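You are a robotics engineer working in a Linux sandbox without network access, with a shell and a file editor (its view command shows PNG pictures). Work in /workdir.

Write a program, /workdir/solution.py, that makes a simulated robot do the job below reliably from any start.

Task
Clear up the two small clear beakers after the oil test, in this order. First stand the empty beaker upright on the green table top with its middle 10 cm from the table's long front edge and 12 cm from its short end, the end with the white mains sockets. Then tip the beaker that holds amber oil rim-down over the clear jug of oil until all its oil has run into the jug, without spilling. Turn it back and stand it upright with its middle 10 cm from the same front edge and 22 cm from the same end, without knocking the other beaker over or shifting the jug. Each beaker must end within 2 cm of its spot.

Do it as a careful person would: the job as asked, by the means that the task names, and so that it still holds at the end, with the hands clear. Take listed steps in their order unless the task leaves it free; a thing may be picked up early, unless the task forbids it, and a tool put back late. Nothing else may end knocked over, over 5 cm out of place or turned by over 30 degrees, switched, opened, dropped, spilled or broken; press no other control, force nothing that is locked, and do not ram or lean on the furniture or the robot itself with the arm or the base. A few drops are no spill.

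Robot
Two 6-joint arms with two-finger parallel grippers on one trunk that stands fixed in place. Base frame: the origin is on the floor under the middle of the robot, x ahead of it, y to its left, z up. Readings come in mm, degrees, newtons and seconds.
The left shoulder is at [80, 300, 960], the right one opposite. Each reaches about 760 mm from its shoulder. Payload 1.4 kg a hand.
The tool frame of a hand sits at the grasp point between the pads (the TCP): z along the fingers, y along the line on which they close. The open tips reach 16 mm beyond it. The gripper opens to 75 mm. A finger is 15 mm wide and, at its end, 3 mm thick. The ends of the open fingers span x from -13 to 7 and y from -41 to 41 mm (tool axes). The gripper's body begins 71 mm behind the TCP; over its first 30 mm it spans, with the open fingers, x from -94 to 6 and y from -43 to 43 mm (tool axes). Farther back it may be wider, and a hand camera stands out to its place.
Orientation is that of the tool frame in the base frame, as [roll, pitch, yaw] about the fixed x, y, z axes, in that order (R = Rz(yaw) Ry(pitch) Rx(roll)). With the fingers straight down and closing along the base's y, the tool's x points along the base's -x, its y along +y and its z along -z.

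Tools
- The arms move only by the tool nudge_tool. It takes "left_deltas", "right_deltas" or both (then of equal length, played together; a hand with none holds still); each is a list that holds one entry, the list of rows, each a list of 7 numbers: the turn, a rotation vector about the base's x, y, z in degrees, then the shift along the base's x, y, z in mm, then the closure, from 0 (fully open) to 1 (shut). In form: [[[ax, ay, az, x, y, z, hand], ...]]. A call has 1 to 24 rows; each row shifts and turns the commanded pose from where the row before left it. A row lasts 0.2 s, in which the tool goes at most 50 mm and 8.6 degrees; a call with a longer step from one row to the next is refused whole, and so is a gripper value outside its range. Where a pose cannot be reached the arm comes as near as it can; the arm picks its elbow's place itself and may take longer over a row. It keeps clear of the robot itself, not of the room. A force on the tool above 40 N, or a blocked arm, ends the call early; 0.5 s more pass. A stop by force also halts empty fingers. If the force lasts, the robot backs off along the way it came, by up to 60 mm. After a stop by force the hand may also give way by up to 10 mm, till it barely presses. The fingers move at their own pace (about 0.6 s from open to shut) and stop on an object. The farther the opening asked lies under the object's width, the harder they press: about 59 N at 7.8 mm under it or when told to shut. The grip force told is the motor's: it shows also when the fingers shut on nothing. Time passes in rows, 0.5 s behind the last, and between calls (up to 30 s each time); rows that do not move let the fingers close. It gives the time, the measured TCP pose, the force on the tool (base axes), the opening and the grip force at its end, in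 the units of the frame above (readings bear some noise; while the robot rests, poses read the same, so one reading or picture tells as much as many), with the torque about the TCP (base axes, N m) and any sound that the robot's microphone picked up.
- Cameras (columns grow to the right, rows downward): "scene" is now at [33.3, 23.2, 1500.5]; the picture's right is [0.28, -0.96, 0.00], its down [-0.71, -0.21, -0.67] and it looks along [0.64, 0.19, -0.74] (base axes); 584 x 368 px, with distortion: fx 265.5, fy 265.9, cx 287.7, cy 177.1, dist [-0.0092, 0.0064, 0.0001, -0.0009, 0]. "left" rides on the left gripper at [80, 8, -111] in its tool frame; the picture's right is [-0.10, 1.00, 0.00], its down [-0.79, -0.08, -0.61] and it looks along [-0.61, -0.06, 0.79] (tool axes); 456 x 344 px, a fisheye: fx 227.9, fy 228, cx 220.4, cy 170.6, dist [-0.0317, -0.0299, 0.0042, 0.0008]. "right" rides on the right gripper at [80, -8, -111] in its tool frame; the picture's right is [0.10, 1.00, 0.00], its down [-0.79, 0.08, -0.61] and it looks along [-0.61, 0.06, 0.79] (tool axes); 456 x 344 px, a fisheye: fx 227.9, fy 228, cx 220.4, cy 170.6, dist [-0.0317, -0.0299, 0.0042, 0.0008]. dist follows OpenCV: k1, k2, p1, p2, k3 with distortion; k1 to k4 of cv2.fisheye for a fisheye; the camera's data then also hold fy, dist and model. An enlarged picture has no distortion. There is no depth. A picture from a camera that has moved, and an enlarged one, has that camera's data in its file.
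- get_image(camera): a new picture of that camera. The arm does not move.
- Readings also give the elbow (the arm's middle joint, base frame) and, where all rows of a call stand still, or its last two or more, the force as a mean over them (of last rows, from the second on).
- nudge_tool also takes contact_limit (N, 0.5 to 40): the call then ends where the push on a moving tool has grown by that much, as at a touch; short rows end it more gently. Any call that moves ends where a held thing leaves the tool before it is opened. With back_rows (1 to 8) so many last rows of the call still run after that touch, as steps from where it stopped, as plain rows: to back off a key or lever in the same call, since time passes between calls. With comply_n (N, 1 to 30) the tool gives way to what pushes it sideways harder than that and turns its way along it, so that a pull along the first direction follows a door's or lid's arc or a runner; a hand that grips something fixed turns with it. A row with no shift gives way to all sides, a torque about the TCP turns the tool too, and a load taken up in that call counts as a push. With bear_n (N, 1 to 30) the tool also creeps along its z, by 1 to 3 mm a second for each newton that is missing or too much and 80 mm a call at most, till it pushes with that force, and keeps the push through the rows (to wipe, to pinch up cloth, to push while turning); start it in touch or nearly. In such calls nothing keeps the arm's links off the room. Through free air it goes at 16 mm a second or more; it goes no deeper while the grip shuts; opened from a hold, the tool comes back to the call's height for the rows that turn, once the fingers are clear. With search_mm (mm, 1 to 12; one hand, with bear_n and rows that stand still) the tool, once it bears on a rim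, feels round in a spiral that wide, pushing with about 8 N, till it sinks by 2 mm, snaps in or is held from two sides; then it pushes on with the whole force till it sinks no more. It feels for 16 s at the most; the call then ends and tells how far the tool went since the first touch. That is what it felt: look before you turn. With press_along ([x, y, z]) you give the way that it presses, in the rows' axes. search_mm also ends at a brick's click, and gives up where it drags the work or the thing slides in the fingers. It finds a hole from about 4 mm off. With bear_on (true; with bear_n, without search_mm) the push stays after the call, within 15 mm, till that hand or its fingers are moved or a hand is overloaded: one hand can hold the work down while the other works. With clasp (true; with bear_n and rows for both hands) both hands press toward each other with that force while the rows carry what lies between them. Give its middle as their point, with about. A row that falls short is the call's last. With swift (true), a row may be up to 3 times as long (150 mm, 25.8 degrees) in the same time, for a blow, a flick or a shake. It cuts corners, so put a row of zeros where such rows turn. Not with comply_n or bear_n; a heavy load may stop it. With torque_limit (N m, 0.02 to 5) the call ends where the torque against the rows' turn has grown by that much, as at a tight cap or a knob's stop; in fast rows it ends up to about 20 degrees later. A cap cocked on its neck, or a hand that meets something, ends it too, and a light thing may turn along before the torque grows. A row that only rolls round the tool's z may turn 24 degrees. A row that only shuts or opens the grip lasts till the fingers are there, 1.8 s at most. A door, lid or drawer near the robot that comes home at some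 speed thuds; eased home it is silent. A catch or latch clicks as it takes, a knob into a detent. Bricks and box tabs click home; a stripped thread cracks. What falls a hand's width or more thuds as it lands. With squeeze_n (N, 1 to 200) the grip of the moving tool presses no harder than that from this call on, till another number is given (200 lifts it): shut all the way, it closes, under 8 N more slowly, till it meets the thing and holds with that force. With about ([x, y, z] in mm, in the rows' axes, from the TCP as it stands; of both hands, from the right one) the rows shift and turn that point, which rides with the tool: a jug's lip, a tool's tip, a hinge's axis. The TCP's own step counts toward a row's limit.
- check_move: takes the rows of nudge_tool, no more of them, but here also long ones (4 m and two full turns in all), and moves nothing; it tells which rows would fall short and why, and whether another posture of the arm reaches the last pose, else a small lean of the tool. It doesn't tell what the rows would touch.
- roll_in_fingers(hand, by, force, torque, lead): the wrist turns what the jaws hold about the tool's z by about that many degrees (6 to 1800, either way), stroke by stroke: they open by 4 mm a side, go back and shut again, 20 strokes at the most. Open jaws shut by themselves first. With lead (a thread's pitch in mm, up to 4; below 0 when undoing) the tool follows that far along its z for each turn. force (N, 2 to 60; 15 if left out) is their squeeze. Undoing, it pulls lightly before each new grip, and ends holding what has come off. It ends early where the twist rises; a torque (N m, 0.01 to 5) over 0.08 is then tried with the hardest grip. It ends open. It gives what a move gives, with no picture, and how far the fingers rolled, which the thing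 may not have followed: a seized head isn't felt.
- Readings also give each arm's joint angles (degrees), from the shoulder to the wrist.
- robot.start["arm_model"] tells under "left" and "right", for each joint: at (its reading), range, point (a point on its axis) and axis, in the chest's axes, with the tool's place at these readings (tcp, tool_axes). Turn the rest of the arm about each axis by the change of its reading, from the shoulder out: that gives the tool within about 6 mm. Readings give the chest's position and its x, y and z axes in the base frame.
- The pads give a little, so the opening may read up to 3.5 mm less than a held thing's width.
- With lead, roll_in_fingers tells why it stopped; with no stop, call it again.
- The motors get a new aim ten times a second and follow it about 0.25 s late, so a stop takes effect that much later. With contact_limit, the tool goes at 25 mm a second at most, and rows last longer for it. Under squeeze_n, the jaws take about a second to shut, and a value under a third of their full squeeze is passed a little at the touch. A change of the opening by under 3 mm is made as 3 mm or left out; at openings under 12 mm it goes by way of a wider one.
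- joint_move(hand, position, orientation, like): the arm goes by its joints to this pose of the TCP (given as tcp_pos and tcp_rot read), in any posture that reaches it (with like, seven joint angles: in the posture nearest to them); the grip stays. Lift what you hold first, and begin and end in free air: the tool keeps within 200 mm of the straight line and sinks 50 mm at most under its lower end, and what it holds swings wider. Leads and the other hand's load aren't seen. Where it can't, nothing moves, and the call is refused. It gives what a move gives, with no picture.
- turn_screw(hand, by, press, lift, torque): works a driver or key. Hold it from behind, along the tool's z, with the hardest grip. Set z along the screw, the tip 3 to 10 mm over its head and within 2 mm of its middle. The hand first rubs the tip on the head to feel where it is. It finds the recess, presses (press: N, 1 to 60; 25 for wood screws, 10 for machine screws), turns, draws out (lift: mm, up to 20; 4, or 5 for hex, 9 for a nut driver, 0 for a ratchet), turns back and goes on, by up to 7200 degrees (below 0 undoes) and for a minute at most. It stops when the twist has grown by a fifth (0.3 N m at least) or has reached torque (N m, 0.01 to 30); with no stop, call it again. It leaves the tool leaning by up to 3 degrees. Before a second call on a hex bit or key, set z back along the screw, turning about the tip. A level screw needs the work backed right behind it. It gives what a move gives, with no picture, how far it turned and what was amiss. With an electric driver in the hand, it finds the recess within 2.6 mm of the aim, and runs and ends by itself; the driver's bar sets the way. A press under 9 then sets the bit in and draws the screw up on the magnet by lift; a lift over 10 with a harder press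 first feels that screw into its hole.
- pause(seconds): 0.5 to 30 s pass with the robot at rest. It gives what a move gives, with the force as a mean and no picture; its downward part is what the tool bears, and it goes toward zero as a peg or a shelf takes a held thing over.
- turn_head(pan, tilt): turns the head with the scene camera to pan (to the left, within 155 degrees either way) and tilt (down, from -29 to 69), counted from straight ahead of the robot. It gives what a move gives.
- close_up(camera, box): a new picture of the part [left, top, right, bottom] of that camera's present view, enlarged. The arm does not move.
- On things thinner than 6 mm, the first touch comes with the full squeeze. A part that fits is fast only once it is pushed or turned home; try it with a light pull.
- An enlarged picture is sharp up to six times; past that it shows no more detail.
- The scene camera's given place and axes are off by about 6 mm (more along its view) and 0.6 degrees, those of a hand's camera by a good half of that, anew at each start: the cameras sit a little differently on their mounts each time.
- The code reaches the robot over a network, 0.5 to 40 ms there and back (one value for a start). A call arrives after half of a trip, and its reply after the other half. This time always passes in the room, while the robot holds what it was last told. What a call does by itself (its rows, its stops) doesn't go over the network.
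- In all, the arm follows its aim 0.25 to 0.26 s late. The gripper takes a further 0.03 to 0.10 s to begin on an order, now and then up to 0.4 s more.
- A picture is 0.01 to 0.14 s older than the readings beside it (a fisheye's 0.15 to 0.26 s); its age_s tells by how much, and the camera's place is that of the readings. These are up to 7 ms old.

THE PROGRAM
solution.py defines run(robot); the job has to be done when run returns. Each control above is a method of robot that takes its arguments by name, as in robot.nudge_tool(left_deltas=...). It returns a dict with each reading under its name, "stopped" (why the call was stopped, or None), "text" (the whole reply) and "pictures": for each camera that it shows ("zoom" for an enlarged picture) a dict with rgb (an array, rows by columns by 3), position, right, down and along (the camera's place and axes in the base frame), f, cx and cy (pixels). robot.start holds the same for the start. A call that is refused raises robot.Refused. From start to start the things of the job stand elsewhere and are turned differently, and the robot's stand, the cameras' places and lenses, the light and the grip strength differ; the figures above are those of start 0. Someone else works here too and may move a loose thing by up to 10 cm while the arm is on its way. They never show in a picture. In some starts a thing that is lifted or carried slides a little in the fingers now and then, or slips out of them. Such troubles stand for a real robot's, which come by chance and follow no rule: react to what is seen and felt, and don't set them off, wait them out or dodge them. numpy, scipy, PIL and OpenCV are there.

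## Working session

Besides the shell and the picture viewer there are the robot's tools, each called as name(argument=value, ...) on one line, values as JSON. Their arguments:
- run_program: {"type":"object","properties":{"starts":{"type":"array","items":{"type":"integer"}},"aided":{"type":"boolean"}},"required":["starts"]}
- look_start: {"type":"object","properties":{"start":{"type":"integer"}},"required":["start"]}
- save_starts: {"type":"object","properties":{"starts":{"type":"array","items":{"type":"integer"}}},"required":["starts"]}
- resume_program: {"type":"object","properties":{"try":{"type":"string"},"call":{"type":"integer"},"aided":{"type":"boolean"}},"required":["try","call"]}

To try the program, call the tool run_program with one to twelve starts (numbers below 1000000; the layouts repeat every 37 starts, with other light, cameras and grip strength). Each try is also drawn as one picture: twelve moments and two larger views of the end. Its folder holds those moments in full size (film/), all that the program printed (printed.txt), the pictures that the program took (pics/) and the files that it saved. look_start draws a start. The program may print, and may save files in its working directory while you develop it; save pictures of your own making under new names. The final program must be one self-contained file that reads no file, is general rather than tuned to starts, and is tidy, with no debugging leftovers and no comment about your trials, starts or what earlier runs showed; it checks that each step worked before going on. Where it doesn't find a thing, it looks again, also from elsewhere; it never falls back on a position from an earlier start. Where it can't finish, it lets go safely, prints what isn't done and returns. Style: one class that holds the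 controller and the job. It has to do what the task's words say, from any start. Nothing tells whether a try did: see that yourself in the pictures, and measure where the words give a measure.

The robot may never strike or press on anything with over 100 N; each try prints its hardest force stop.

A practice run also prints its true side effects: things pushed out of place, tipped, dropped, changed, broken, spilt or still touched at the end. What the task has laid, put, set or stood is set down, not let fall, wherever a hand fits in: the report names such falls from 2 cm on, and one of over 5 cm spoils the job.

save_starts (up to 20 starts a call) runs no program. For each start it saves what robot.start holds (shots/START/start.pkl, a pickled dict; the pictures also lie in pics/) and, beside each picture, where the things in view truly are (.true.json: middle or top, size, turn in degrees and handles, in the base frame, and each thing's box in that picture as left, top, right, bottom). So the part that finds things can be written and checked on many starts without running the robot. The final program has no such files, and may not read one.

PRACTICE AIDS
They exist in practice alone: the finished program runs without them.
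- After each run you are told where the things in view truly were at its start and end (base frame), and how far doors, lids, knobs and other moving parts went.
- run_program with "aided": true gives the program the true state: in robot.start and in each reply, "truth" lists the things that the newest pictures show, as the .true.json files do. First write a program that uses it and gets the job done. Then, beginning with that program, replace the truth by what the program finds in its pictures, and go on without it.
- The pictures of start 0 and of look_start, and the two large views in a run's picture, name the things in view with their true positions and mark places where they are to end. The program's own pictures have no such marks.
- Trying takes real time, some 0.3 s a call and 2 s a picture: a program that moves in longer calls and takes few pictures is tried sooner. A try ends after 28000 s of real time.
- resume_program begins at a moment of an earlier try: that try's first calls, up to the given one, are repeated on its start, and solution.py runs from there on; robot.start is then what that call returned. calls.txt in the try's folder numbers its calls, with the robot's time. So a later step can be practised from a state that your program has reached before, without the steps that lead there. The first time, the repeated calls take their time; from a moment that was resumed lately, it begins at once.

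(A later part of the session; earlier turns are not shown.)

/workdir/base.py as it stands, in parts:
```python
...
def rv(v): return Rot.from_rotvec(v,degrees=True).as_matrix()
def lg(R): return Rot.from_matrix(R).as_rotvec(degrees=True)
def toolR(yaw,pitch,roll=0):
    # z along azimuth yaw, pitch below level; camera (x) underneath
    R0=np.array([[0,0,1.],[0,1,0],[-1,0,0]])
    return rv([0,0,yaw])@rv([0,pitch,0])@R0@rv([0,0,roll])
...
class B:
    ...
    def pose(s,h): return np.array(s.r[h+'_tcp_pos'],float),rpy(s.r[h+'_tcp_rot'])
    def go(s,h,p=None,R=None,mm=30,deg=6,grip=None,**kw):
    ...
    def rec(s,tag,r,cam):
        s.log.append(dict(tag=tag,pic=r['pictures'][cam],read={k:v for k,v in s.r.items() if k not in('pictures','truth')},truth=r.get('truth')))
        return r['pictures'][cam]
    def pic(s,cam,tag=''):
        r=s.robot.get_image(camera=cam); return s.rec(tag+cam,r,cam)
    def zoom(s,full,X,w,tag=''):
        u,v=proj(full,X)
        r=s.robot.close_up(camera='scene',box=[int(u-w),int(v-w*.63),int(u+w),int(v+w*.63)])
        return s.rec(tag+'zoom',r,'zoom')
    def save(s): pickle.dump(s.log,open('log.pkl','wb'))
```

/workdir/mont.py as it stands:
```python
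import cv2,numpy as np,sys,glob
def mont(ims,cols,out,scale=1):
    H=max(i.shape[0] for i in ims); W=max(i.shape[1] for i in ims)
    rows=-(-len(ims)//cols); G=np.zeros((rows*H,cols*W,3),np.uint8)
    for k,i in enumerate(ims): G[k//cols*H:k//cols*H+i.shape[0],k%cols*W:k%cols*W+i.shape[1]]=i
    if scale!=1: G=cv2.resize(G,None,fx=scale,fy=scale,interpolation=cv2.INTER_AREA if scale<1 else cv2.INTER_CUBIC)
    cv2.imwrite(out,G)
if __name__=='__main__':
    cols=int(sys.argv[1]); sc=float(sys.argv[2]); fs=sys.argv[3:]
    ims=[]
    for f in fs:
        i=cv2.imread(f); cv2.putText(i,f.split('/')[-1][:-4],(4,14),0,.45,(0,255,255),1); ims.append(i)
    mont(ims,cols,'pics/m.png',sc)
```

View /workdir/pics/m.png

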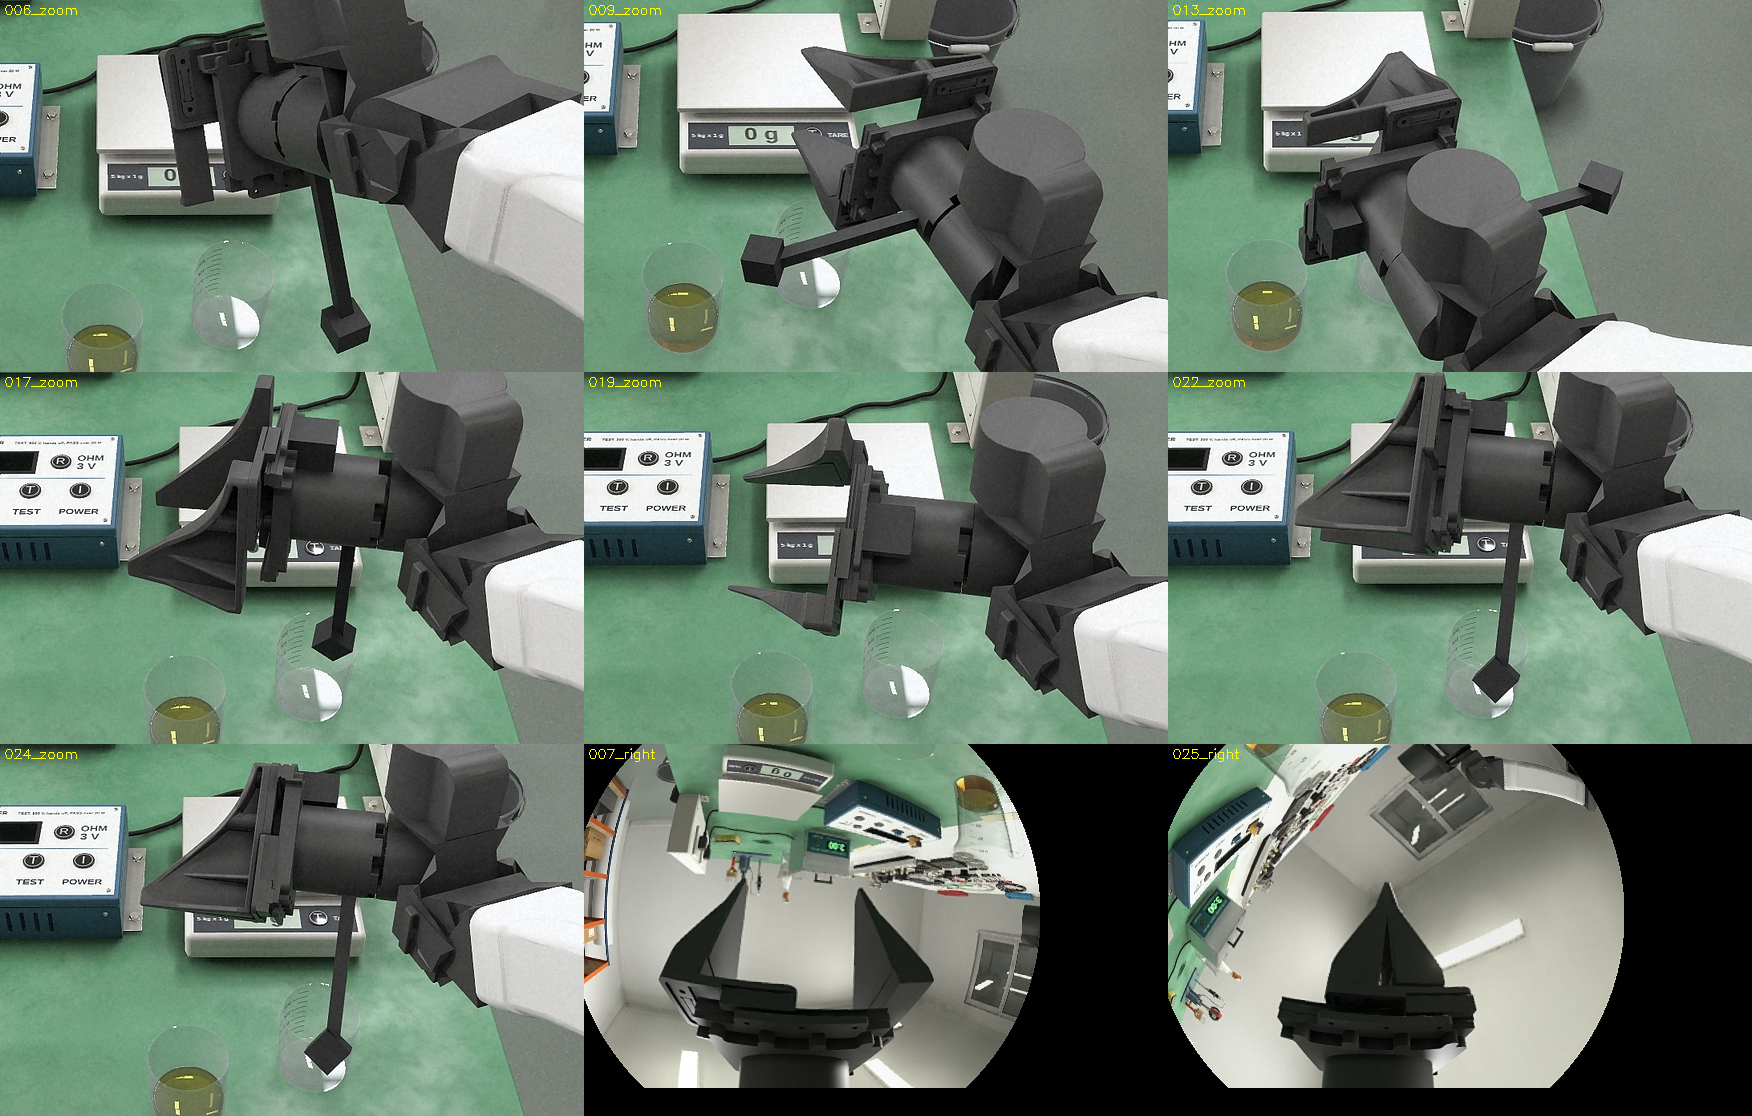

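```bash
cd /workdir; cat >> base.py <<'E'
    def fine(s,h,p,R,n=2,**kw):
        p=np.array(p,float)
        s.go(h,p,R,**kw)
        for i in range(n):
            q,Q=s.pose(h)
            if np.linalg.norm(q-p)<1.5: break
            s.go(h,s.cmd[h][0]+(p-q),R@Q.T@s.cmd[h][1])
    def true(s,name):
        return [t for t in s.robot.get_image(camera='scene')['truth'] if t['name']==name][0]
E
cat base.py > solution.py; cat >> solution.py <<'E'
def run(robot):
    b=B(robot)
    h='right'
    G=np.array([t for t in robot.start['truth'] if t['name']=='graduated beaker'][0]['centre'])
    b.go(h,[400,-300,980])
    R=toolR(15,35); z=R[:,2]
    P=G+[0,0,5]
    b.r=robot.turn_head(pan=0,tilt=50)
    full=b.pic('scene')
    def shot(tag):
        b.zoom(full,G+[-20,0,20],55,tag); b.pic(h,tag)
        print([t for t in b.log[-1]['truth'] if 'grad' in t['name']])
    b.go(h,P-100*z+[0,0,60],R)
    shot('a')
    b.fine(h,P-80*z,R); shot('b')
    r=robot.close_up(camera=h,box=[130,10,330,210]); b.rec('hz',r,'zoom')
    b.fine(h,P-45*z,R); shot('c')
    r=robot.close_up(camera=h,box=[130,10,330,210]); b.rec('hz',r,'zoom')
    b.go(h,b.cmd[h][0]+45*z,mm=5); shot('d')
    b.go(h,grip=1,squeeze_n=15); b.go(h); shot('e')
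    b.go(h,b.cmd[h][0]+[0,0,40],mm=8); shot('f')
    b.go(h,grip=1,squeeze_n=30); b.go(h); 
    b.go(h,grip=1,squeeze_n=60); b.go(h); shot('g')
    b.save()
E
```

```text
(no output)
```

run_program(starts=[2], aided=true)

```text
start 2: the program ran to its end; ended at 18 s after 32 calls; force stops 0; side effects: measuring beaker is still touched; picture: runs/006_start2/film.png
truly, at the start (base frame, mm): graduated beaker middle [531.0, -128.0, 840.0], turned 130.0 degrees; green table top top [500.0, 50.0, 800.0], turned -90.0 degrees; spray beaker middle [483.0, -8.0, 840.0], turned -8.0 degrees; oil jug middle [505.0, 245.0, 872.0], turned 138.0 degrees; tare key middle [688.0, -146.0, 842.0], slid to -0.0 (shut 0.0, open 2.0); parts scale middle [772.0, -100.0, 829.0], turned -90.0 degrees; socket latch button middle [750.0, 285.0, 883.0], slid to -0.0 (shut 0.0, open 4.0)
truly, at the end (base frame, mm): graduated beaker middle [530.0, -132.0, 868.0], turned 132.0 degrees; green table top top [500.0, 50.0, 800.0], turned -90.0 degrees; spray beaker middle [483.0, -8.0, 840.0], turned -8.0 degrees; oil jug middle [505.0, 245.0, 872.0], turned 138.0 degrees; parts scale middle [772.0, -100.0, 829.0], turned -90.0 degrees; power key middle [758.0, 106.0, 863.0], slid to -0.0 (shut 0.0, open 2.0); test key middle [758.0, 161.0, 863.0], slid to -0.0 (shut 0.0, open 2.0); ohm key middle [807.0, 132.0, 863.0], slid to -0.0 (shut 0.0, open 2.0); lead tester cord middle [956.0, -94.0, 812.0]; socket latch button middle [750.0, 285.0, 883.0], slid to -0.0 (shut 0.0, open 4.0)
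truly, parts that move: tare key slides from 0 (shut) to 2 (open) mm: -0 at the start, -0 to -0 on the way, -0 at the end; socket latch button slides from 0 (shut) to 4 (open) mm: -0 at the start, -0 to -0 on the way, -0 at the end; power key slides from 0 (shut) to 2 (open) mm: -0 at the start, -0 to -0 on the way, -0 at the end; test key slides from 0 (shut) to 2 (open) mm: -0 at the start, -0 to -0 on the way, -0 at the end; ohm key slides from 0 (shut) to 2 (open) mm: -0 at the start, -0 to -0 on the way, -0 at the end
4   4.6] F [-0.2, 0.8, 1.4] op 75.0 0.1 t 6.8
[{'name': 'graduated beaker', 'centre': [531.0, -128.0, 840.0], 'size': [72.0, 70.0, 80.0], 'yaw': 130.0, 'tilt': 0, 'foot_top_z': [800.0, 880.0]}]
right cmd [ 495.4 -137.5  870.8] err [-3.6  0.5  1. ] [-0.2  0.4  0.1] q [ 22.4  17.8   0.  126.6 -18.7  96.    4.2] F [-5.9, -1.7, 1.0] op 75.0 0.0 t 7.7
right cmd [ 499.  -138.1  869.8] err [-2.6  0.5  0.7] [0.  0.3 0.2] q [ 22.   18.7   0.  126.2 -19.8  95.6   4.2] F [-2.9, 1.4, 2.2] op 75.0 0.0 t 8.4
[{'name': 'graduated beaker', 'centre': [531.0, -128.0, 840.0], 'size': [72.0, 70.0, 80.0], 'yaw': 130.0, 'tilt': 0, 'foot_top_z': [800.0, 880.0]}]
right cmd [ 534.6 -128.5  844. ] err [-3.6  0.4 -0.3] [0.2 0.5 0. ] q [ 21.4  28.9   0.  118.3 -22.   95.1   4. ] F [-3.1, -0.4, 0.4] op 75.0 0.0 t 11.0
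[{'name': 'graduated beaker', 'centre': [533.0, -130.0, 840.0], 'size': [72.0, 70.0, 80.0], 'yaw': 128.0, 'tilt': 0, 'foot_top_z': [800.0, 880.0]}]
right cmd [ 534.6 -128.5  844. ] err [-2.9  0.7 -0.1] [0.2 0.3 0. ] q [ 21.4  28.9   0.  118.3 -22.2  95.2   4. ] F [-3.7, -0.4, 2.8] op 68.5 13.8 t 12.3
right cmd [ 534.6 -128.5  844. ] err [-2.9  0.7 -0.1] [0.2 0.3 0. ] q [ 21.4  28.9   0.  118.3 -22.2  95.2   4. ] F [-3.6, -1.7, 2.3] op 68.5 13.2 t 13.0
[{'name': 'graduated beaker', 'centre': [534.0, -131.0, 840.0], 'size': [72.0, 70.0, 80.0], 'yaw': 128.0, 'tilt': 0, 'foot_top_z': [800.0, 880.0]}]
right cmd [ 534.6 -128.5  884. ] err [ -3.9  -0.1 -12.1] [-0.1  1.2 -0.1] q [ 21.4  24.8   0.  115.9 -14.7  95.1   4. ] F [-0.4, -0.6, -3.4] op 68.0 11.2 t 14.6
[{'name': 'graduated beaker', 'centre': [530.0, -132.0, 867.0], 'size': [72.0, 70.0, 80.0], 'yaw': 132.0, 'tilt': 1, 'foot_top_z': [826.0, 908.0]}]
right cmd [ 534.6 -128.5  884. ] err [ -4.4   0.  -12. ] [-0.4  1.6 -0. ] q [ 21.4  24.8   0.  115.5 -13.8  95.2   4. ] F [-1.5, 0.0, -3.3] op 67.8 26.6 t 15.8
right cmd [ 534.6 -128.5  884. ] err [ -4.3   0.1 -11.9] [-0.4  1.6 -0. ] q [ 21.4  24.8   0.  115.5 -13.8  95.2   4. ] F [-0.8, 0.5, -3.4] op 67.8 26.0 t 16.5
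right cmd [ 534.6 -128.5  884. ] err [ -4.2  -0.2 -11.8] [-0.3  1.6 -0. ] q [ 21.4  24.7   0.  115.5 -13.8  95.2   4. ] F [0.6, 1.6, -2.9] op 67.5 54.8 t 17.7
right cmd [ 534.6 -128.5  884. ] err [ -4.1  -0.2 -11.7] [-0.3  1.6 -0. ] q [ 21.4  24.7   0.  115.5 -13.8  95.2   4. ] F [0.3, 0.5, -2.6] op 67.5 54.4 t 18.4
[{'name': 'graduated beaker', 'centre': [530.0, -132.0, 868.0], 'size': [72.0, 70.0, 80.0], 'yaw': 132.0, 'tilt': 1, 'foot_top_z': [827.0, 909.0]}]
```

```bash
cd /workdir; python3 mont.py 4 .85 $(ls runs/006_start2/pics/*.png | grep -v -E '000_|scene' | head -12)
```

```text
(no output)
```

View /workdir/pics/m.png

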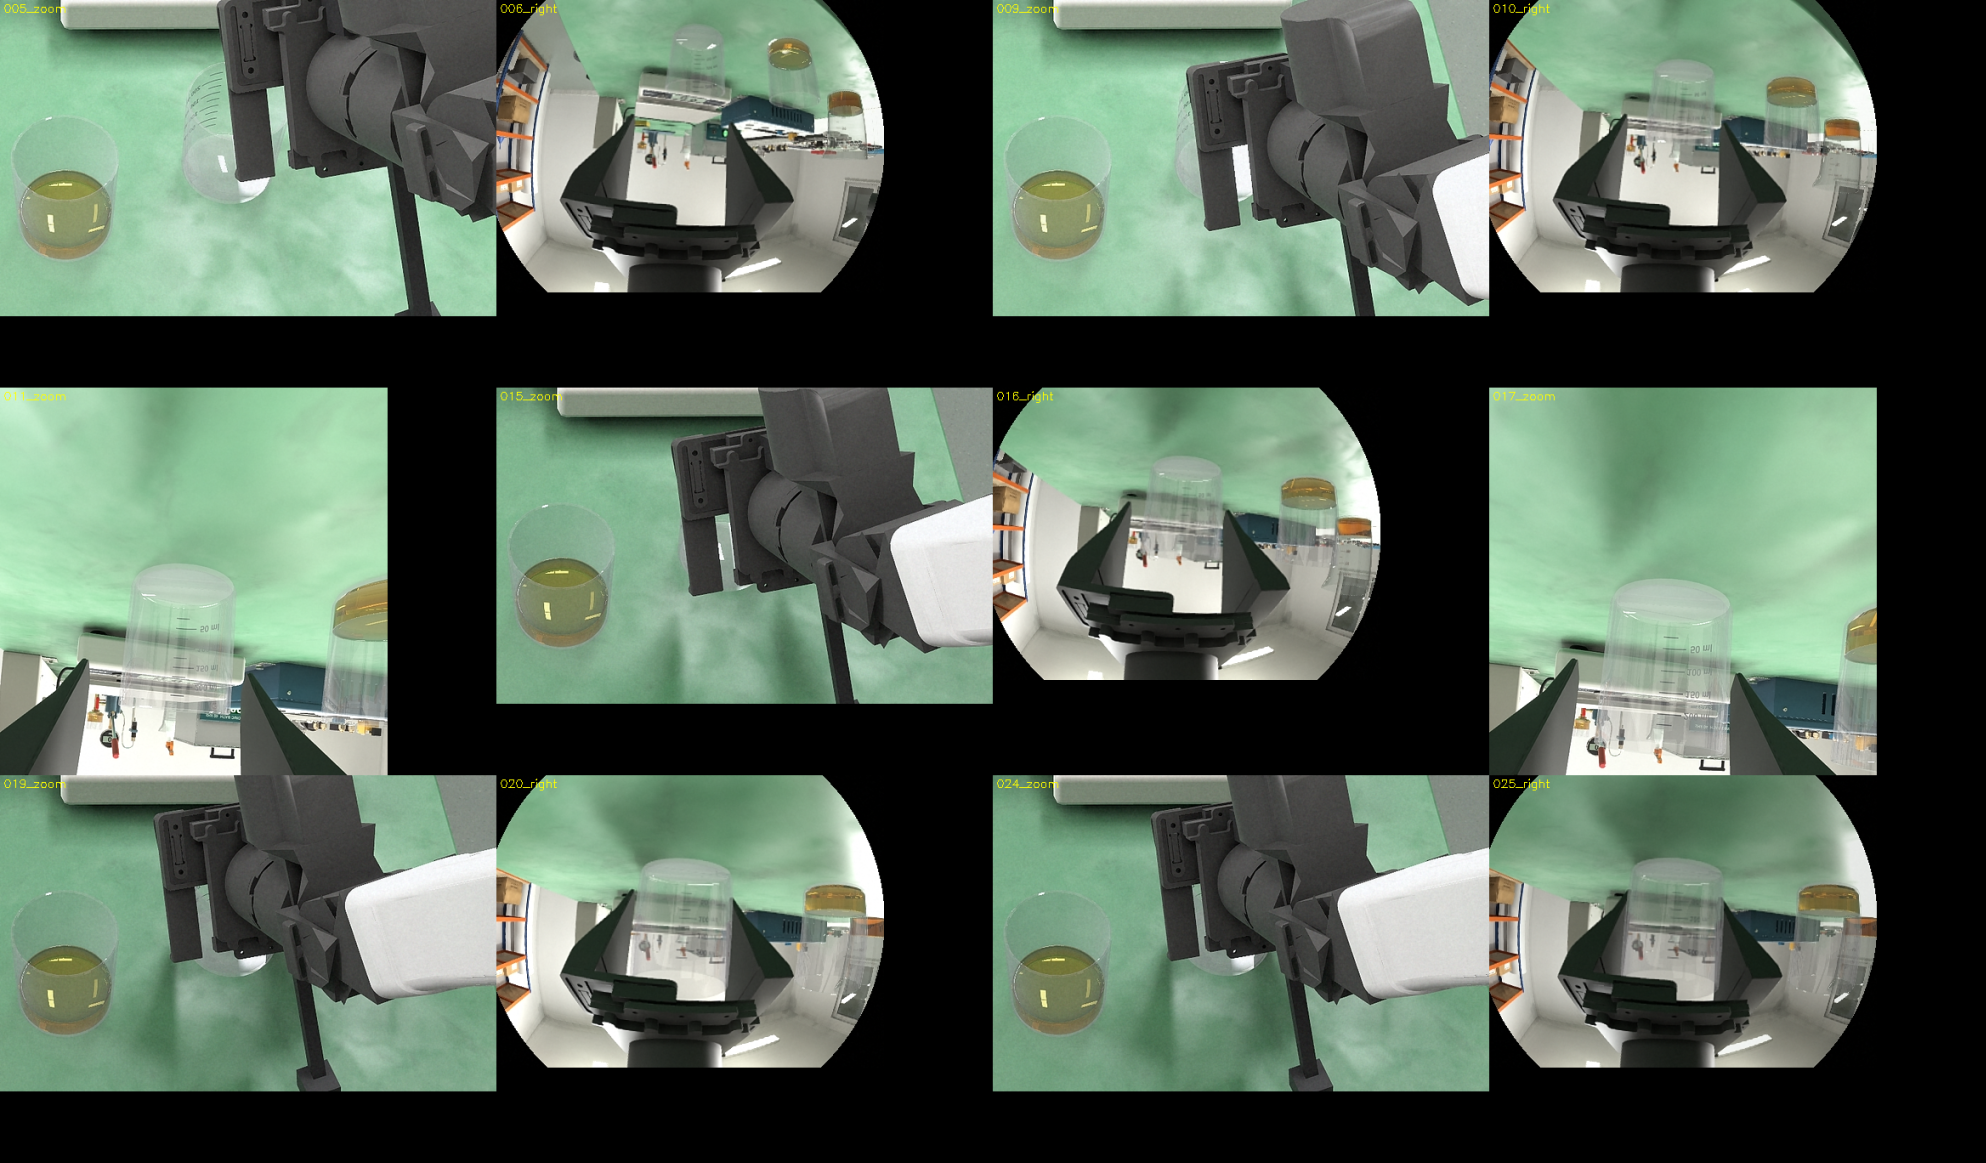

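```bash
cd /workdir; cat > kin.py <<'E'
import numpy as np, json, pickle
from base import *
def ik(side,P,R):
    """P (...,3), R (...,3,3) -> joints (...,6), stretch"""
    x,y,z=R[...,0],R[...,1],R[...,2]
    W=P-44.2*x-166.3*z-np.array([60,300*side,960])
    q1=np.arctan2(W[...,1],W[...,0]); e=np.stack([np.cos(q1),np.sin(q1),0*q1],-1); n=np.stack([-np.sin(q1),np.cos(q1),0*q1],-1)
    zn=(z*n).sum(-1); b=np.arcsin(np.clip(zn,-1,1))
    l=(z-zn[...,None]*n); l/=np.linalg.norm(l,axis=-1,keepdims=True)
    A=np.arctan2((l*e).sum(-1),l[...,2])%(2*np.pi)
    m=np.cross(l,n)
    q6=np.arctan2((m*y).sum(-1),-(m*x).sum(-1))
    r=np.hypot(W[...,0],W[...,1])-20-74*np.sin(A); h=W[...,2]-74*np.cos(A)
    d=np.hypot(r,h)
    g=np.arccos(np.clip((d*d-264**2-252.2**2)/(2*264*252.2),-1,1))
    q2=np.arctan2(r,h)-np.arctan2(252.2*np.sin(g),264+252.2*np.cos(g))
    q3=g+np.radians(13.76); q4=A-q2-q3
    return np.degrees(np.stack([q1,q2,q3,q4,b,q6],-1)),d
def margin(q,d):
    return np.minimum.reduce([q[...,1]+88,118-q[...,1],175-q[...,2],88-abs(q[...,3]),88-abs(q[...,4]),118-abs(q[...,5]),(516-d)/2])
def layout(i):
    T={}
    for c in ('left','right','scene'):
        for t in json.load(open(f'/workdir/shots/{i%37}/pics/000_{c}.true.json'))['things']: T[t['name']]=t
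    t=T['green table top']; a=np.radians(t['yaw']); u=-np.array([np.cos(a),np.sin(a),0]); v=np.array([u[1],-u[0],0])
    c=np.array(t['top'])-370*u-120*v
    j=T['oil jug']; a=np.radians(j['yaw'])
    f=lambda p:np.array([p[0],p[1],800.])
    return dict(G=f(T['graduated beaker']['centre']),S=f(T['spray beaker']['centre']),J=f(j['centre'])-20*np.array([np.cos(a),np.sin(a),0]),jyaw=j['yaw'],corner=c,u=u,v=v,gG=c+120*u+100*v,gS=c+220*u+100*v)
if __name__=='__main__':
    for P,R in [([480,-100,1080],toolR(20,30)),([480,-100,1080],toolR(20,0,90)),([450,0,1100],toolR(80,0,45))]:
        print(ik(-1,np.array(P,float),R))
    th=35
    def up(side,P,psi): return margin(*ik(side,P+[0,0,45],np.array([toolR(a,th) for a in psi])))
    psi=np.arange(-120,121,5)
    RS=np.array([toolR(a,th) for a in psi]); 
    for i in range(37):
        L=layout(i); out=f'{i:2d} '
        for side in(1,-1):
            out+='  L ' if side>0 else '  R '
            for k in('G','gG','S','gS'):
                m=margin(*ik(side,L[k]+[0,0,55],RS)); ok=psi[m>6]
                out+=f'{k}[{ok.min():4d},{ok.max():4d}] ' if len(ok) else f'{k}[   -,   -] '
            for lams in((50,-50),(70,-70)):
                best=0
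                for lam in lams:
                    d=np.array([np.cos(np.radians(lam)),np.sin(np.radians(lam)),0]); ax=np.cross([0,0,1],d)
                    lip=35*d+[0,0,35]; Z=Rot.from_euler('z',np.arange(-180,180,5),degrees=True).as_matrix()
                    reach=np.ones(len(Z),bool)
                    for phi in range(30,181,5):
                        B=Z@rv(ax*phi); R=B@toolR(0,th)
                        P=L['J']+[0,0,145+max(80*np.cos(np.radians(phi))+20,45,45+(phi-90)*1.2)]-B@lip-15*Z@d
                        ok=margin(*ik(side,P,R))>6
                        reach=(reach|np.roll(reach,1)|np.roll(reach,-1))&ok
                        if not reach.any(): break
                        if phi>abs(best): best=phi*np.sign(lam)
                out+=f'{best:5d}'
        print(out)
E
python3 kin.py
```

```text
(array([27.4,  1.8, 98.6, 19.8, -6.4,  3.7]), np.float64(381.1643597579732))
(array([ 20. ,  -0.9, 139.5, -48.6,  -0. ,  90. ]), np.float64(235.62189527614598))
(array([ 18.5,  17.7, 104.7, -32.3,  61.5,  45. ]), np.float64(362.19682930659843))
 0   L G[-105,  35] gG[ -85, -15] S[-110,  60] gS[-105,  20]   125  110  R G[ -35, 105] gG[ -75, 100] S[ -20, 110] gS[ -60, 110]     0    0
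 1   L G[-110,  35] gG[   -,   -] S[-115,  60] gS[ -85, -15]   125  110  R G[ -50, 110] gG[ -85,  85] S[ -20, 110] gS[ -75, 100]     0    0
 2   L G[ -85,   0] gG[ -85, -15] S[-110,  40] gS[-105,  20]   125  110  R G[ -60, 100] gG[ -75, 100] S[ -45, 115] gS[ -60, 110]     0    0
 3   L G[-105,  10] gG[-120,  35] S[-100,  50] gS[-115,  45]     0    0  R G[ -65, 110] gG[ -50, 120] S[ -20,  95] gS[ -40, 110]     0    0
 4   L G[-110,  45] gG[ -85, -15] S[-100,  70] gS[-105,  20]   125  110  R G[ -35, 110] gG[ -75, 100] S[   5,  95] gS[ -60, 110]     0    0
 5   L G[-110,  50] gG[ -85, -15] S[ -95,  75] gS[-105,  20]   125  110  R G[ -30, 110] gG[ -75, 100] S[  20,  85] gS[ -60, 110]     0    0
 6   L G[ -95,  50] gG[   -,   -] S[-100,  75] gS[-100,   5]   125  110  R G[ -10,  85] gG[ -80,  95] S[  20,  80] gS[ -65, 105]     0    0
 7   L G[ -90,   0] gG[ -85, -15] S[-120,  45] gS[-105,  20]   125  110  R G[ -65, 105] gG[ -75, 100] S[ -40, 120] gS[ -60, 110]     0    0
 8   L G[-110,  15] gG[-120,  35] S[-110,  50] gS[-115,  45]   125  110  R G[ -60, 110] gG[ -50, 120] S[ -30, 105] gS[ -40, 110]     0    0
 9   L G[-115,  30] gG[ -85, -15] S[-115,  55] gS[-105,  20]   125  110  R G[ -55, 115] gG[ -75, 100] S[ -25, 120] gS[ -60, 110]     0    0
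10   L G[-100,  30] gG[   -,   -] S[-110,  60] gS[ -85, -15]   125  110  R G[ -45, 105] gG[ -85,  85] S[ -15, 105] gS[ -75, 100]     0    0
11   L G[-100,  10] gG[   -,   -] S[-115,  55] gS[ -85, -15]   125  110  R G[ -65, 105] gG[ -85,  85] S[ -25, 110] gS[ -75, 100]     0    0
12   L G[-100,  40] gG[ -85, -15] S[-100,  70] gS[-105,  20]   125  110  R G[ -30, 100] gG[ -75, 100] S[  15,  85] gS[ -60, 110]     0    0
13   L G[   -,   -] gG[   -,   -] S[-100,  10] gS[-100,   5]   125  110  R G[ -80,  85] gG[ -80,  95] S[ -65, 110] gS[ -65, 105]     0  110
14   L G[ -95,  35] gG[   -,   -] S[-110,  65] gS[-100,   5]   125  110  R G[ -30,  95] gG[ -80,  95] S[ -10, 105] gS[ -65, 105]     0    0
15   L G[   -,   -] gG[   -,   -] S[ -90,  20] gS[ -70,  -5]   125  110  R G[ -45,  70] gG[ -65,  85] S[ -40,  95] gS[ -45,  90]     0    0
16   L G[-105,  55] gG[ -85, -15] S[-100,  75] gS[-105,  20]   125  110  R G[ -15,  95] gG[ -75, 100] S[  15,  85] gS[ -60, 110]     0    0
17   L G[ -75,  -5] gG[ -85, -15] S[-115,  30] gS[-105,  20]   125  110  R G[ -55,  95] gG[ -75, 100] S[ -55, 115] gS[ -60, 110]     0    0
18   L G[-110,  60] gG[-110,  10] S[ -90,  80] gS[-120,  35]   125  110  R G[ -20, 105] gG[ -65, 105] S[  45,  70] gS[ -55, 120]     0    0
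19   L G[   -,   -] gG[ -85, -15] S[-110,  20] gS[-105,  20]   125  110  R G[ -80,  90] gG[ -75, 100] S[ -60, 115] gS[ -60, 110]   125  110
20   L G[ -90, -10] gG[ -85, -25] S[-120,  30] gS[-110,  10]   125  110  R G[ -70, 100] gG[ -75,  90] S[ -55, 115] gS[ -65, 105]    30  110
21   L G[-110,  20] gG[-100,  -5] S[-120,  55] gS[-120,  25]   125  110  R G[ -60, 115] gG[ -70, 100] S[ -35, 120] gS[ -55, 115]     0    0
22   L G[-100,  50] gG[ -85, -15] S[ -95,  75] gS[-105,  20]   125  110  R G[ -15,  95] gG[ -75, 100] S[  25,  80] gS[ -60, 110]     0    0
23   L G[-105,  60] gG[ -85, -15] S[-100,  75] gS[-105,  20]   125  110  R G[ -10,  95] gG[ -75, 100] S[  20,  80] gS[ -60, 110]     0    0
24   L G[ -75,   5] gG[   -,   -] S[ -90,  35] gS[ -70,  -5]   125  110  R G[ -40,  85] gG[ -65,  85] S[ -20,  85] gS[ -45,  90]     0    0
25   L G[ -70, -25] gG[-100,  -5] S[-115,  20] gS[-120,  25]   125  110  R G[ -75, 100] gG[ -70, 100] S[ -60, 115] gS[ -55, 115]   125  110
26   L G[   -,   -] gG[ -85, -25] S[-120,  30] gS[-110,  10]   125  110  R G[ -80,  90] gG[ -75,  90] S[ -55, 115] gS[ -65, 105]    40  110
27   L G[ -95,  30] gG[   -,   -] S[-100,  75] gS[-100,   5]   125  110  R G[ -30,  90] gG[ -80,  95] S[  15,  90] gS[ -65, 105]     0    0
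28   L G[ -95,  15] gG[   -,   -] S[-110,  45] gS[ -85, -15]   125  110  R G[ -55, 105] gG[ -85,  85] S[ -35, 110] gS[ -75, 100]     0    0
29   L G[-100,  15] gG[ -85, -25] S[-115,  45] gS[-110,  10]   125  110  R G[ -60, 105] gG[ -75,  90] S[ -40, 115] gS[ -65, 105]     0    0
30   L G[-115,  25] gG[-120,  20] S[-115,  50] gS[-120,  35]     0  110  R G[ -55, 115] gG[ -50, 115] S[ -35, 115] gS[ -50, 120]     0    0
31   L G[ -75, -10] gG[ -85, -15] S[-115,  45] gS[-105,  20]   125  110  R G[ -60,  95] gG[ -75, 100] S[ -40, 110] gS[ -60, 110]     0    0
32   L G[ -95,  25] gG[-120,   5] S[ -80,  40] gS[-120,  20]     0    0  R G[ -40, 100] gG[ -60, 100] S[  10,  60] gS[ -60, 110]     0    0
33   L G[-105,   0] gG[ -85, -25] S[-120,  40] gS[-110,  10]   125  110  R G[ -65, 105] gG[ -75,  90] S[ -50, 120] gS[ -65, 105]     0    0
34   L G[ -70,   0] gG[   -,   -] S[ -95,  50] gS[   -,   -]   125  110  R G[ -30,  80] gG[ -75,  75] S[  -5,  85] gS[ -65,  85]     0    0
35   L G[ -95,  25] gG[ -85, -15] S[-115,  55] gS[-105,  20]   125  110  R G[ -40, 100] gG[ -75, 100] S[ -25, 110] gS[ -60, 110]     0    0
36   L G[ -95,  10] gG[-110,  10] S[-115,  55] gS[-120,  35]   125  110  R G[ -60, 105] gG[ -65, 105] S[ -25, 115] gS[ -55, 120]     0    0
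```

```bash
cd /workdir; cat >> base.py <<'E'
    def path(s,h,poses,**kw):
        p0,R0=s.cmd[h]; rows=[]
        for p,R in poses:
            w=lg(R@R0.T); d=p-p0
            n=int(max(1,np.ceil(np.linalg.norm(d)/40),np.ceil(np.linalg.norm(w)/8)))
            rows+=[[*map(float,w/n),*map(float,d/n),s.grip[h]]]*n; p0,R0=p,R
        for i in range(0,len(rows),24):
            s.r=s.robot.nudge_tool(**{h+'_deltas':[rows[i:i+24]]},**kw)
            if s.r['stopped']: print('STOP',s.r['stopped']); break
        s.cmd[h]=(p0,R0); q,Q=s.pose(h)
        print(h,'cmd',p0,'err',q-p0,lg(Q@R0.T),'q',np.array(s.r[h+'_joint angles']),'op',s.r[h+'_opening'],'t',s.r['clock'],[k for k in s.r if 'sound' in k])
E
(cat base.py; sed -n '/^def ik/,/^def layout/p' kin.py | head -n -1) > solution.py; cat >> solution.py <<'E'
def run(robot):
    b=B(robot)
    T={t['name']:t for t in robot.start['truth']}
    h='left'
    S=np.array(T['spray beaker']['centre']); a=np.radians(T['oil jug']['yaw'])
    J=np.array(T['oil jug']['centre'])-18*np.array([np.cos(a),np.sin(a),0]); J[2]=800
    b.go('right',[397,-300,980]); b.go('right',[250,-520,1000],toolR(-45,70))
    b.go(h,[290,300,980])
    th=35; R=toolR(-25,th); z=R[:,2]
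    P=S+[0,0,5]
    b.r=robot.turn_head(pan=15,tilt=45)
    full=b.pic('scene')
    def shot(tag,X=None):
        if X is not None: b.zoom(full,X,70,tag)
        b.pic(h,tag)
        print([t for t in b.log[-1]['truth'] if 'spray' in t['name']])
    b.go(h,P-100*z+[0,0,100],R)
    b.fine(h,P-80*z,R); shot('b')
    b.fine(h,P-45*z,R)
    b.go(h,b.cmd[h][0]+45*z,mm=5)
    b.go(h,grip=1,squeeze_n=30); b.go(h); shot('e')
    b.go(h,b.cmd[h][0]+[0,0,40],mm=8); shot('f')
    b.go(h,b.cmd[h][0]+[0,0,130],mm=15)
    lam=50
    d=np.array([np.cos(np.radians(lam)),np.sin(np.radians(lam)),0]); ax=np.cross([0,0,1],d); lip=35*d+[0,0,35]
    def pose(phi,psi):
        Z=rv([0,0,psi]); Bm=Z@rv(ax*phi)
        return J+[0,0,145+max(80*np.cos(np.radians(phi))+28,55,55+(phi-90)*1.2)]-Bm@lip-15*Z@d,Bm@toolR(0,th)
    best=None
    for p0 in range(-90,91,10):
        for p1 in range(-90,181,10):
            m=min(margin(*ik(1,*pose(f,p0+(p1-p0)*f/125))) for f in range(0,126,25))
            if best is None or m>best[0]: best=(m,p0,p1)
    print(best); _,p0,p1=best
    f=lambda phi:pose(phi,p0+(p1-p0)*phi/125)
    b.go(h,*f(0),mm=20,deg=4)
    last=0
    for phi in (50,65,75,85,95,110,125):
        b.path(h,[f(x) for x in np.arange(last+2.5,phi+1,2.5)]); last=phi
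        print('phi',phi); shot(f'p{phi}',J+[0,0,150])
    robot.pause(seconds=5); shot('w',J+[0,0,150])
    b.path(h,[f(x) for x in np.arange(120,-1,-5)])
    shot('u',J+[0,0,150])
    b.go(h,P+[0,0,160],R); b.go(h,P+[0,0,30],mm=15); shot('l'); b.go(h,P+[0,0,-3],mm=4); shot('m')
    b.go(h,grip=0); b.go(h,P-90*z,mm=8); b.go(h,[300,300,1050]); b.zoom(full,S,25,'end')
    b.save()
E
```

```text
(no output)
```

run_program(starts=[2], aided=true)

```text
start 2: the program ran to its end; ended at 64 s after 57 calls; force stops 0; side effects: none; picture: runs/007_start2/film.png
truly, at the start (base frame, mm): graduated beaker middle [531.0, -128.0, 840.0], turned 130.0 degrees; green table top top [500.0, 50.0, 800.0], turned -90.0 degrees; spray beaker middle [483.0, -8.0, 840.0], turned -8.0 degrees; oil jug middle [505.0, 245.0, 872.0], turned 138.0 degrees; tare key middle [688.0, -146.0, 842.0], slid to -0.0 (shut 0.0, open 2.0); parts scale middle [772.0, -100.0, 829.0], turned -90.0 degrees; socket latch button middle [750.0, 285.0, 883.0], slid to -0.0 (shut 0.0, open 4.0)
truly, at the end (base frame, mm): graduated beaker middle [531.0, -128.0, 840.0], turned 130.0 degrees; green table top top [500.0, 50.0, 800.0], turned -90.0 degrees; spray beaker middle [479.0, -1.0, 840.0], turned -12.0 degrees; oil jug middle [505.0, 245.0, 872.0], turned 138.0 degrees
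truly, parts that move: tare key slides from 0 (shut) to 2 (open) mm: -0 at the start, -0 to -0 on the way, -0 at the end; socket latch button slides from 0 (shut) to 4 (open) mm: -0 at the start, -0 to -0 on the way, -0 at the end; power key slides from 0 (shut) to 2 (open) mm: -0 at the start, -0 to -0 on the way, -0 at the end; test key slides from 0 (shut) to 2 (open) mm: -0 at the start, -0 to -0 on the way, -0 at the end; ohm key slides from 0 (shut) to 2 (open) mm: -0 at the start, -0 to -0 on the way, -0 at the end
lt': 84, 'foot_top_z': [975.0, 1081.0]}]
left cmd [ 490.3  195.5 1043.9] err [-0.8 -0.4 -5.7] [ 1.1 -0.1 -0.3] q [-7.  40.6  0.  59.9 76.7 29.4 32.8] op 68.8 t 35.2 []
phi 95
[{'name': 'spray beaker', 'centre': [491.0, 194.0, 1037.0], 'size': [72.0, 70.0, 80.0], 'yaw': -43.0, 'tilt': 94, 'foot_top_z': [985.0, 1088.0]}]
left cmd [ 501.3  201.4 1068.9] err [  0.8  -1.  -10.5] [ 0.8  0.9 -0.1] q [-9.2 37.1  0.  69.9 63.3 18.7 52. ] op 68.8 t 36.9 []
phi 110
[{'name': 'spray beaker', 'centre': [504.0, 199.0, 1056.0], 'size': [72.0, 70.0, 80.0], 'yaw': -58.0, 'tilt': 110, 'foot_top_z': [997.0, 1115.0]}]
left cmd [ 510.3  210.8 1090.7] err [ 3.7 -1.2 -8.6] [0.7 0.9 0.3] q [-10.5  25.8   0.   97.7   4.3  11.2 104.3] op 68.8 t 38.7 []
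phi 125
[{'name': 'spray beaker', 'centre': [517.0, 209.0, 1079.0], 'size': [72.0, 70.0, 80.0], 'yaw': -64.0, 'tilt': 125, 'foot_top_z': [1016.0, 1141.0]}]
[{'name': 'spray beaker', 'centre': [517.0, 209.0, 1079.0], 'size': [72.0, 70.0, 80.0], 'yaw': -64.0, 'tilt': 125, 'foot_top_z': [1016.0, 1141.0]}]
left cmd [ 468.4  233.  1018. ] err [-0.1 -0.5 -5.8] [0.1 1.1 0.4] q [ -2.8   4.4   0.  104.3  31.5  49.7 -36.8] op 67.5 t 50.2 []
[{'name': 'spray beaker', 'centre': [467.0, 233.0, 1013.0], 'size': [72.0, 70.0, 80.0], 'yaw': -27.0, 'tilt': 3, 'foot_top_z': [970.0, 1055.0]}]
left cmd [ 483.   -8. 1005.] err [-1.3  2.7 -2. ] [ 0.1 -0.  -0.2] q [ 38.8  18.1   0.   93.3  14.4 101.2   7.8] F [-6.1, 5.3, -3.0] op 67.5 25.2 t 52.7
left cmd [483.  -8. 875.] err [-0.6  0.5  2.9] [ 0.1 -0.  -0. ] q [ 39.   28.2   0.  109.3 -11.7 101.5   8. ] F [-0.5, 0.8, 2.5] op 67.0 26.0 t 55.0
[{'name': 'spray beaker', 'centre': [482.0, -1.0, 886.0], 'size': [72.0, 70.0, 80.0], 'yaw': -2.0, 'tilt': 3, 'foot_top_z': [843.0, 928.0]}]
left cmd [483.  -8. 842.] err [ 0.4 -0.4  2.8] [ 0.1 -0.  -0. ] q [ 39.   32.7   0.  111.3 -18.2 101.5   8. ] F [-0.4, 0.5, 1.8] op 67.0 26.0 t 57.3
[{'name': 'spray beaker', 'centre': [483.0, -2.0, 853.0], 'size': [72.0, 70.0, 80.0], 'yaw': -2.0, 'tilt': 3, 'foot_top_z': [810.0, 895.0]}]
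left cmd [483.  -8. 842.] err [ 0.3 -0.5  2.8] [ 0.1 -0.  -0. ] q [ 39.1  32.7   0.  111.3 -18.2 101.5   8.1] F [1.1, -0.2, 1.3] op 75.0 0.1 t 58.2
left cmd [416.2  23.2 896.6] err [ 1.5 -0.8 -2.6] [ 0.1 -0.1 -0.3] q [ 41.9  13.3   0.  126.3 -13.5 103.6   9.6] F [3.7, -1.1, -3.5] op 75.0 0.1 t 61.1
left cmd [ 300.  300. 1050.] err [-0.3 -0.1 -2.7] [0.1 0.  0.2] q [-18.4 -40.    0.  128.1  45.9  55.9 -28.5] F [-0.2, -3.4, -1.1] op 75.0 0.0 t 64.2
```

```bash
cd /workdir; cut -c1-190 runs/007_start2/printed.txt | head -32; python3 mont.py 4 .8 $(ls runs/007_start2/pics/*zoom.png) ; cp pics/m.png pics/m1.png;  python3 mont.py 5 .8 $(ls runs/007_start2/pics/*left.png | tail -n +2)
```

```text
right cmd [ 397. -300.  980.] err [-0.6 -1.3 -6.3] [0.  0.8 0. ] q [-0.1 24.6  0.  76.  79.7 90.3 -0.1] F [-0.7, -1.1, -2.0] op 75.0 0.0 t 1.3
right cmd [ 250. -520. 1000.] err [ 1.   1.4 -1.4] [0.3 0.4 0.2] q [-49.   -4.4   0.  104.4  60.5  88.7  -3.9] F [3.5, -2.5, 1.1] op 75.0 0.0 t 3.6
left cmd [290. 300. 980.] err [-1.5  0.3 -3.5] [-0.   0.7 -0. ] q [ -0.2   0.4   0.  105.1  74.9  89.7  -0.3] F [-1.5, 0.4, -2.7] op 75.0 0.0 t 5.0
left cmd [ 408.8   26.6 1002.4] err [0.4 1.6 4.1] [-0.5  0.1  0.2] q [ 42.    1.4   0.  112.1  12.6 103.7  10.4] F [-2.1, 3.7, -0.2] op 75.0 0.1 t 8.7
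left cmd [423.6  19.7 890.9] err [ 0.7 -1.7  5.3] [-0.6 -0.4  0.2] q [ 41.7  14.5   0.  124.6 -13.5 103.7  10. ] F [-0.1, -0.5, 4.3] op 75.0 0.1 t 10.0
left cmd [422.9  21.4 885.6] err [ 0.7 -1.5  4.8] [-0.7 -0.3  0.1] q [ 41.5  15.    0.  125.  -13.9 103.2   9.7] F [-0.8, -0.5, 2.0] op 75.0 0.1 t 10.8
[{'name': 'spray beaker', 'centre': [483.0, -8.0, 840.0], 'size': [72.0, 70.0, 80.0], 'yaw': -8.0, 'tilt': 0, 'foot_top_z': [800.0, 880.0]}]
left cmd [449.6   7.6 870.8] err [-2.4  0.4  2.2] [-0.1  0.2  0.2] q [ 40.5  22.2   0.  119.9 -16.  102.7   9.3] F [-1.8, 1.4, 2.5] op 75.0 0.0 t 11.8
left cmd [452.    7.2 868.6] err [-3.2  0.9  0.1] [0.1 0.2 0. ] q [ 40.4  23.    0.  119.9 -16.8 102.5   8.7] F [-5.1, 2.8, 2.6] op 75.0 0.1 t 12.5
left cmd [452.8   6.6 870.7] err [-2.5  1.1 -0.2] [ 0.   0.1 -0.1] q [ 40.2  22.9   0.  119.7 -16.8 102.3   8.8] F [-1.7, 1.4, 0.5] op 75.0 0.1 t 13.2
left cmd [486.2  -8.9 844.9] err [-4.1  0.4 -0. ] [0.  0.2 0. ] q [ 39.1  32.6   0.  111.5 -18.2 101.5   8.3] F [-4.3, 2.2, 0.3] op 75.0 0.0 t 15.7
left cmd [486.2  -8.9 844.9] err [-2.4 -0.8  2. ] [-0.3  0.  -0. ] q [ 39.   32.5   0.  111.1 -18.1 101.3   8.3] F [-2.8, 0.8, 1.3] op 69.0 28.4 t 16.8
left cmd [486.2  -8.9 844.9] err [-2.4 -0.7  2. ] [-0.3  0.  -0. ] q [ 39.   32.6   0.  111.1 -18.1 101.3   8.3] F [-1.8, 0.9, 1.8] op 69.0 27.7 t 17.5
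[{'name': 'spray beaker', 'centre': [485.0, -6.0, 840.0], 'size': [72.0, 70.0, 80.0], 'yaw': -7.0, 'tilt': 0, 'foot_top_z': [800.0, 880.0]}]
left cmd [486.2  -8.9 884.9] err [ -6.6   3.5 -15.9] [1.1 1.6 0. ] q [ 39.   28.9   0.  109.2 -10.5 101.3   8.2] F [-0.9, -0.1, -3.8] op 69.0 27.4 t 19.1
[{'name': 'spray beaker', 'centre': [480.0, -2.0, 861.0], 'size': [72.0, 70.0, 80.0], 'yaw': -7.0, 'tilt': 2, 'foot_top_z': [819.0, 903.0]}]
left cmd [ 486.2   -8.9 1014.9] err [ -2.8   1.  -18.3] [ 1.2  1.8 -0.1] q [ 38.9  20.1   0.   90.8  16.9 101.2   8.1] F [-0.1, 0.5, -4.4] op 69.0 27.8 t 21.4
(np.float64(8.254239248717752), -50, 20)
left cmd [ 468.4  233.  1018. ] err [-3.4  0.9 -5.1] [0.5 0.7 0.6] q [ -2.9   3.4   0.  105.2  31.3  50.  -37.1] F [-6.4, -2.3, -4.1] op 69.0 28.0 t 24.9
left cmd [ 461.6  202.8 1028.7] err [-1.4  0.9 -3.9] [ 1.1 -0.5 -0.4] q [-0.3 27.2  0.  66.7 71.3 54.   0.2] op 69.0 t 29.4 []
phi 50
[{'name': 'spray beaker', 'centre': [460.0, 204.0, 1023.0], 'size': [72.0, 70.0, 80.0], 'yaw': -15.0, 'tilt': 49, 'foot_top_z': [960.0, 1086.0]}]
left cmd [ 468.9  196.5 1023.7] err [-1.4  1.2 -4.4] [ 1.4 -0.3 -0.5] q [-2.1 34.4  0.  60.7 76.6 48.  10.4] op 69.0 t 31.1 []
phi 65
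[{'name': 'spray beaker', 'centre': [467.0, 197.0, 1018.0], 'size': [72.0, 70.0, 80.0], 'yaw': -17.0, 'tilt': 64, 'foot_top_z': [957.0, 1080.0]}]
left cmd [ 475.4  194.2 1024.7] err [-1.8  1.4 -3.7] [ 1.6 -0.6 -0.3] q [-3.7 37.6  0.  58.7 78.3 42.8 17.3] op 69.0 t 32.4 []
phi 75
[{'name': 'spray beaker', 'centre': [474.0, 195.0, 1020.0], 'size': [72.0, 70.0, 80.0], 'yaw': -22.0, 'tilt': 74, 'foot_top_z': [962.0, 1078.0]}]
left cmd [ 482.7  193.9 1031.8] err [-1.7  0.4 -3. ] [ 1.5 -0.6 -0.4] q [-5.3 39.8  0.  57.9 78.9 36.5 24.4] op 69.0 t 33.9 []
phi 85
[{'name': 'spray beaker', 'centre': [482.0, 194.0, 1028.0], 'size': [72.0, 70.0, 80.0], 'yaw': -31.0, 'tilt': 84, 'foot_top_z': [975.0, 1081.0]}]
left cmd [ 490.3  195.5 1043.9] err [-0.8 -0.4 -5.7] [ 1.1 -0.1 -0.3] q [-7.  40.6  0.  59.9 76.7 29.4 32.8] op 68.8 t 35.2 []
```

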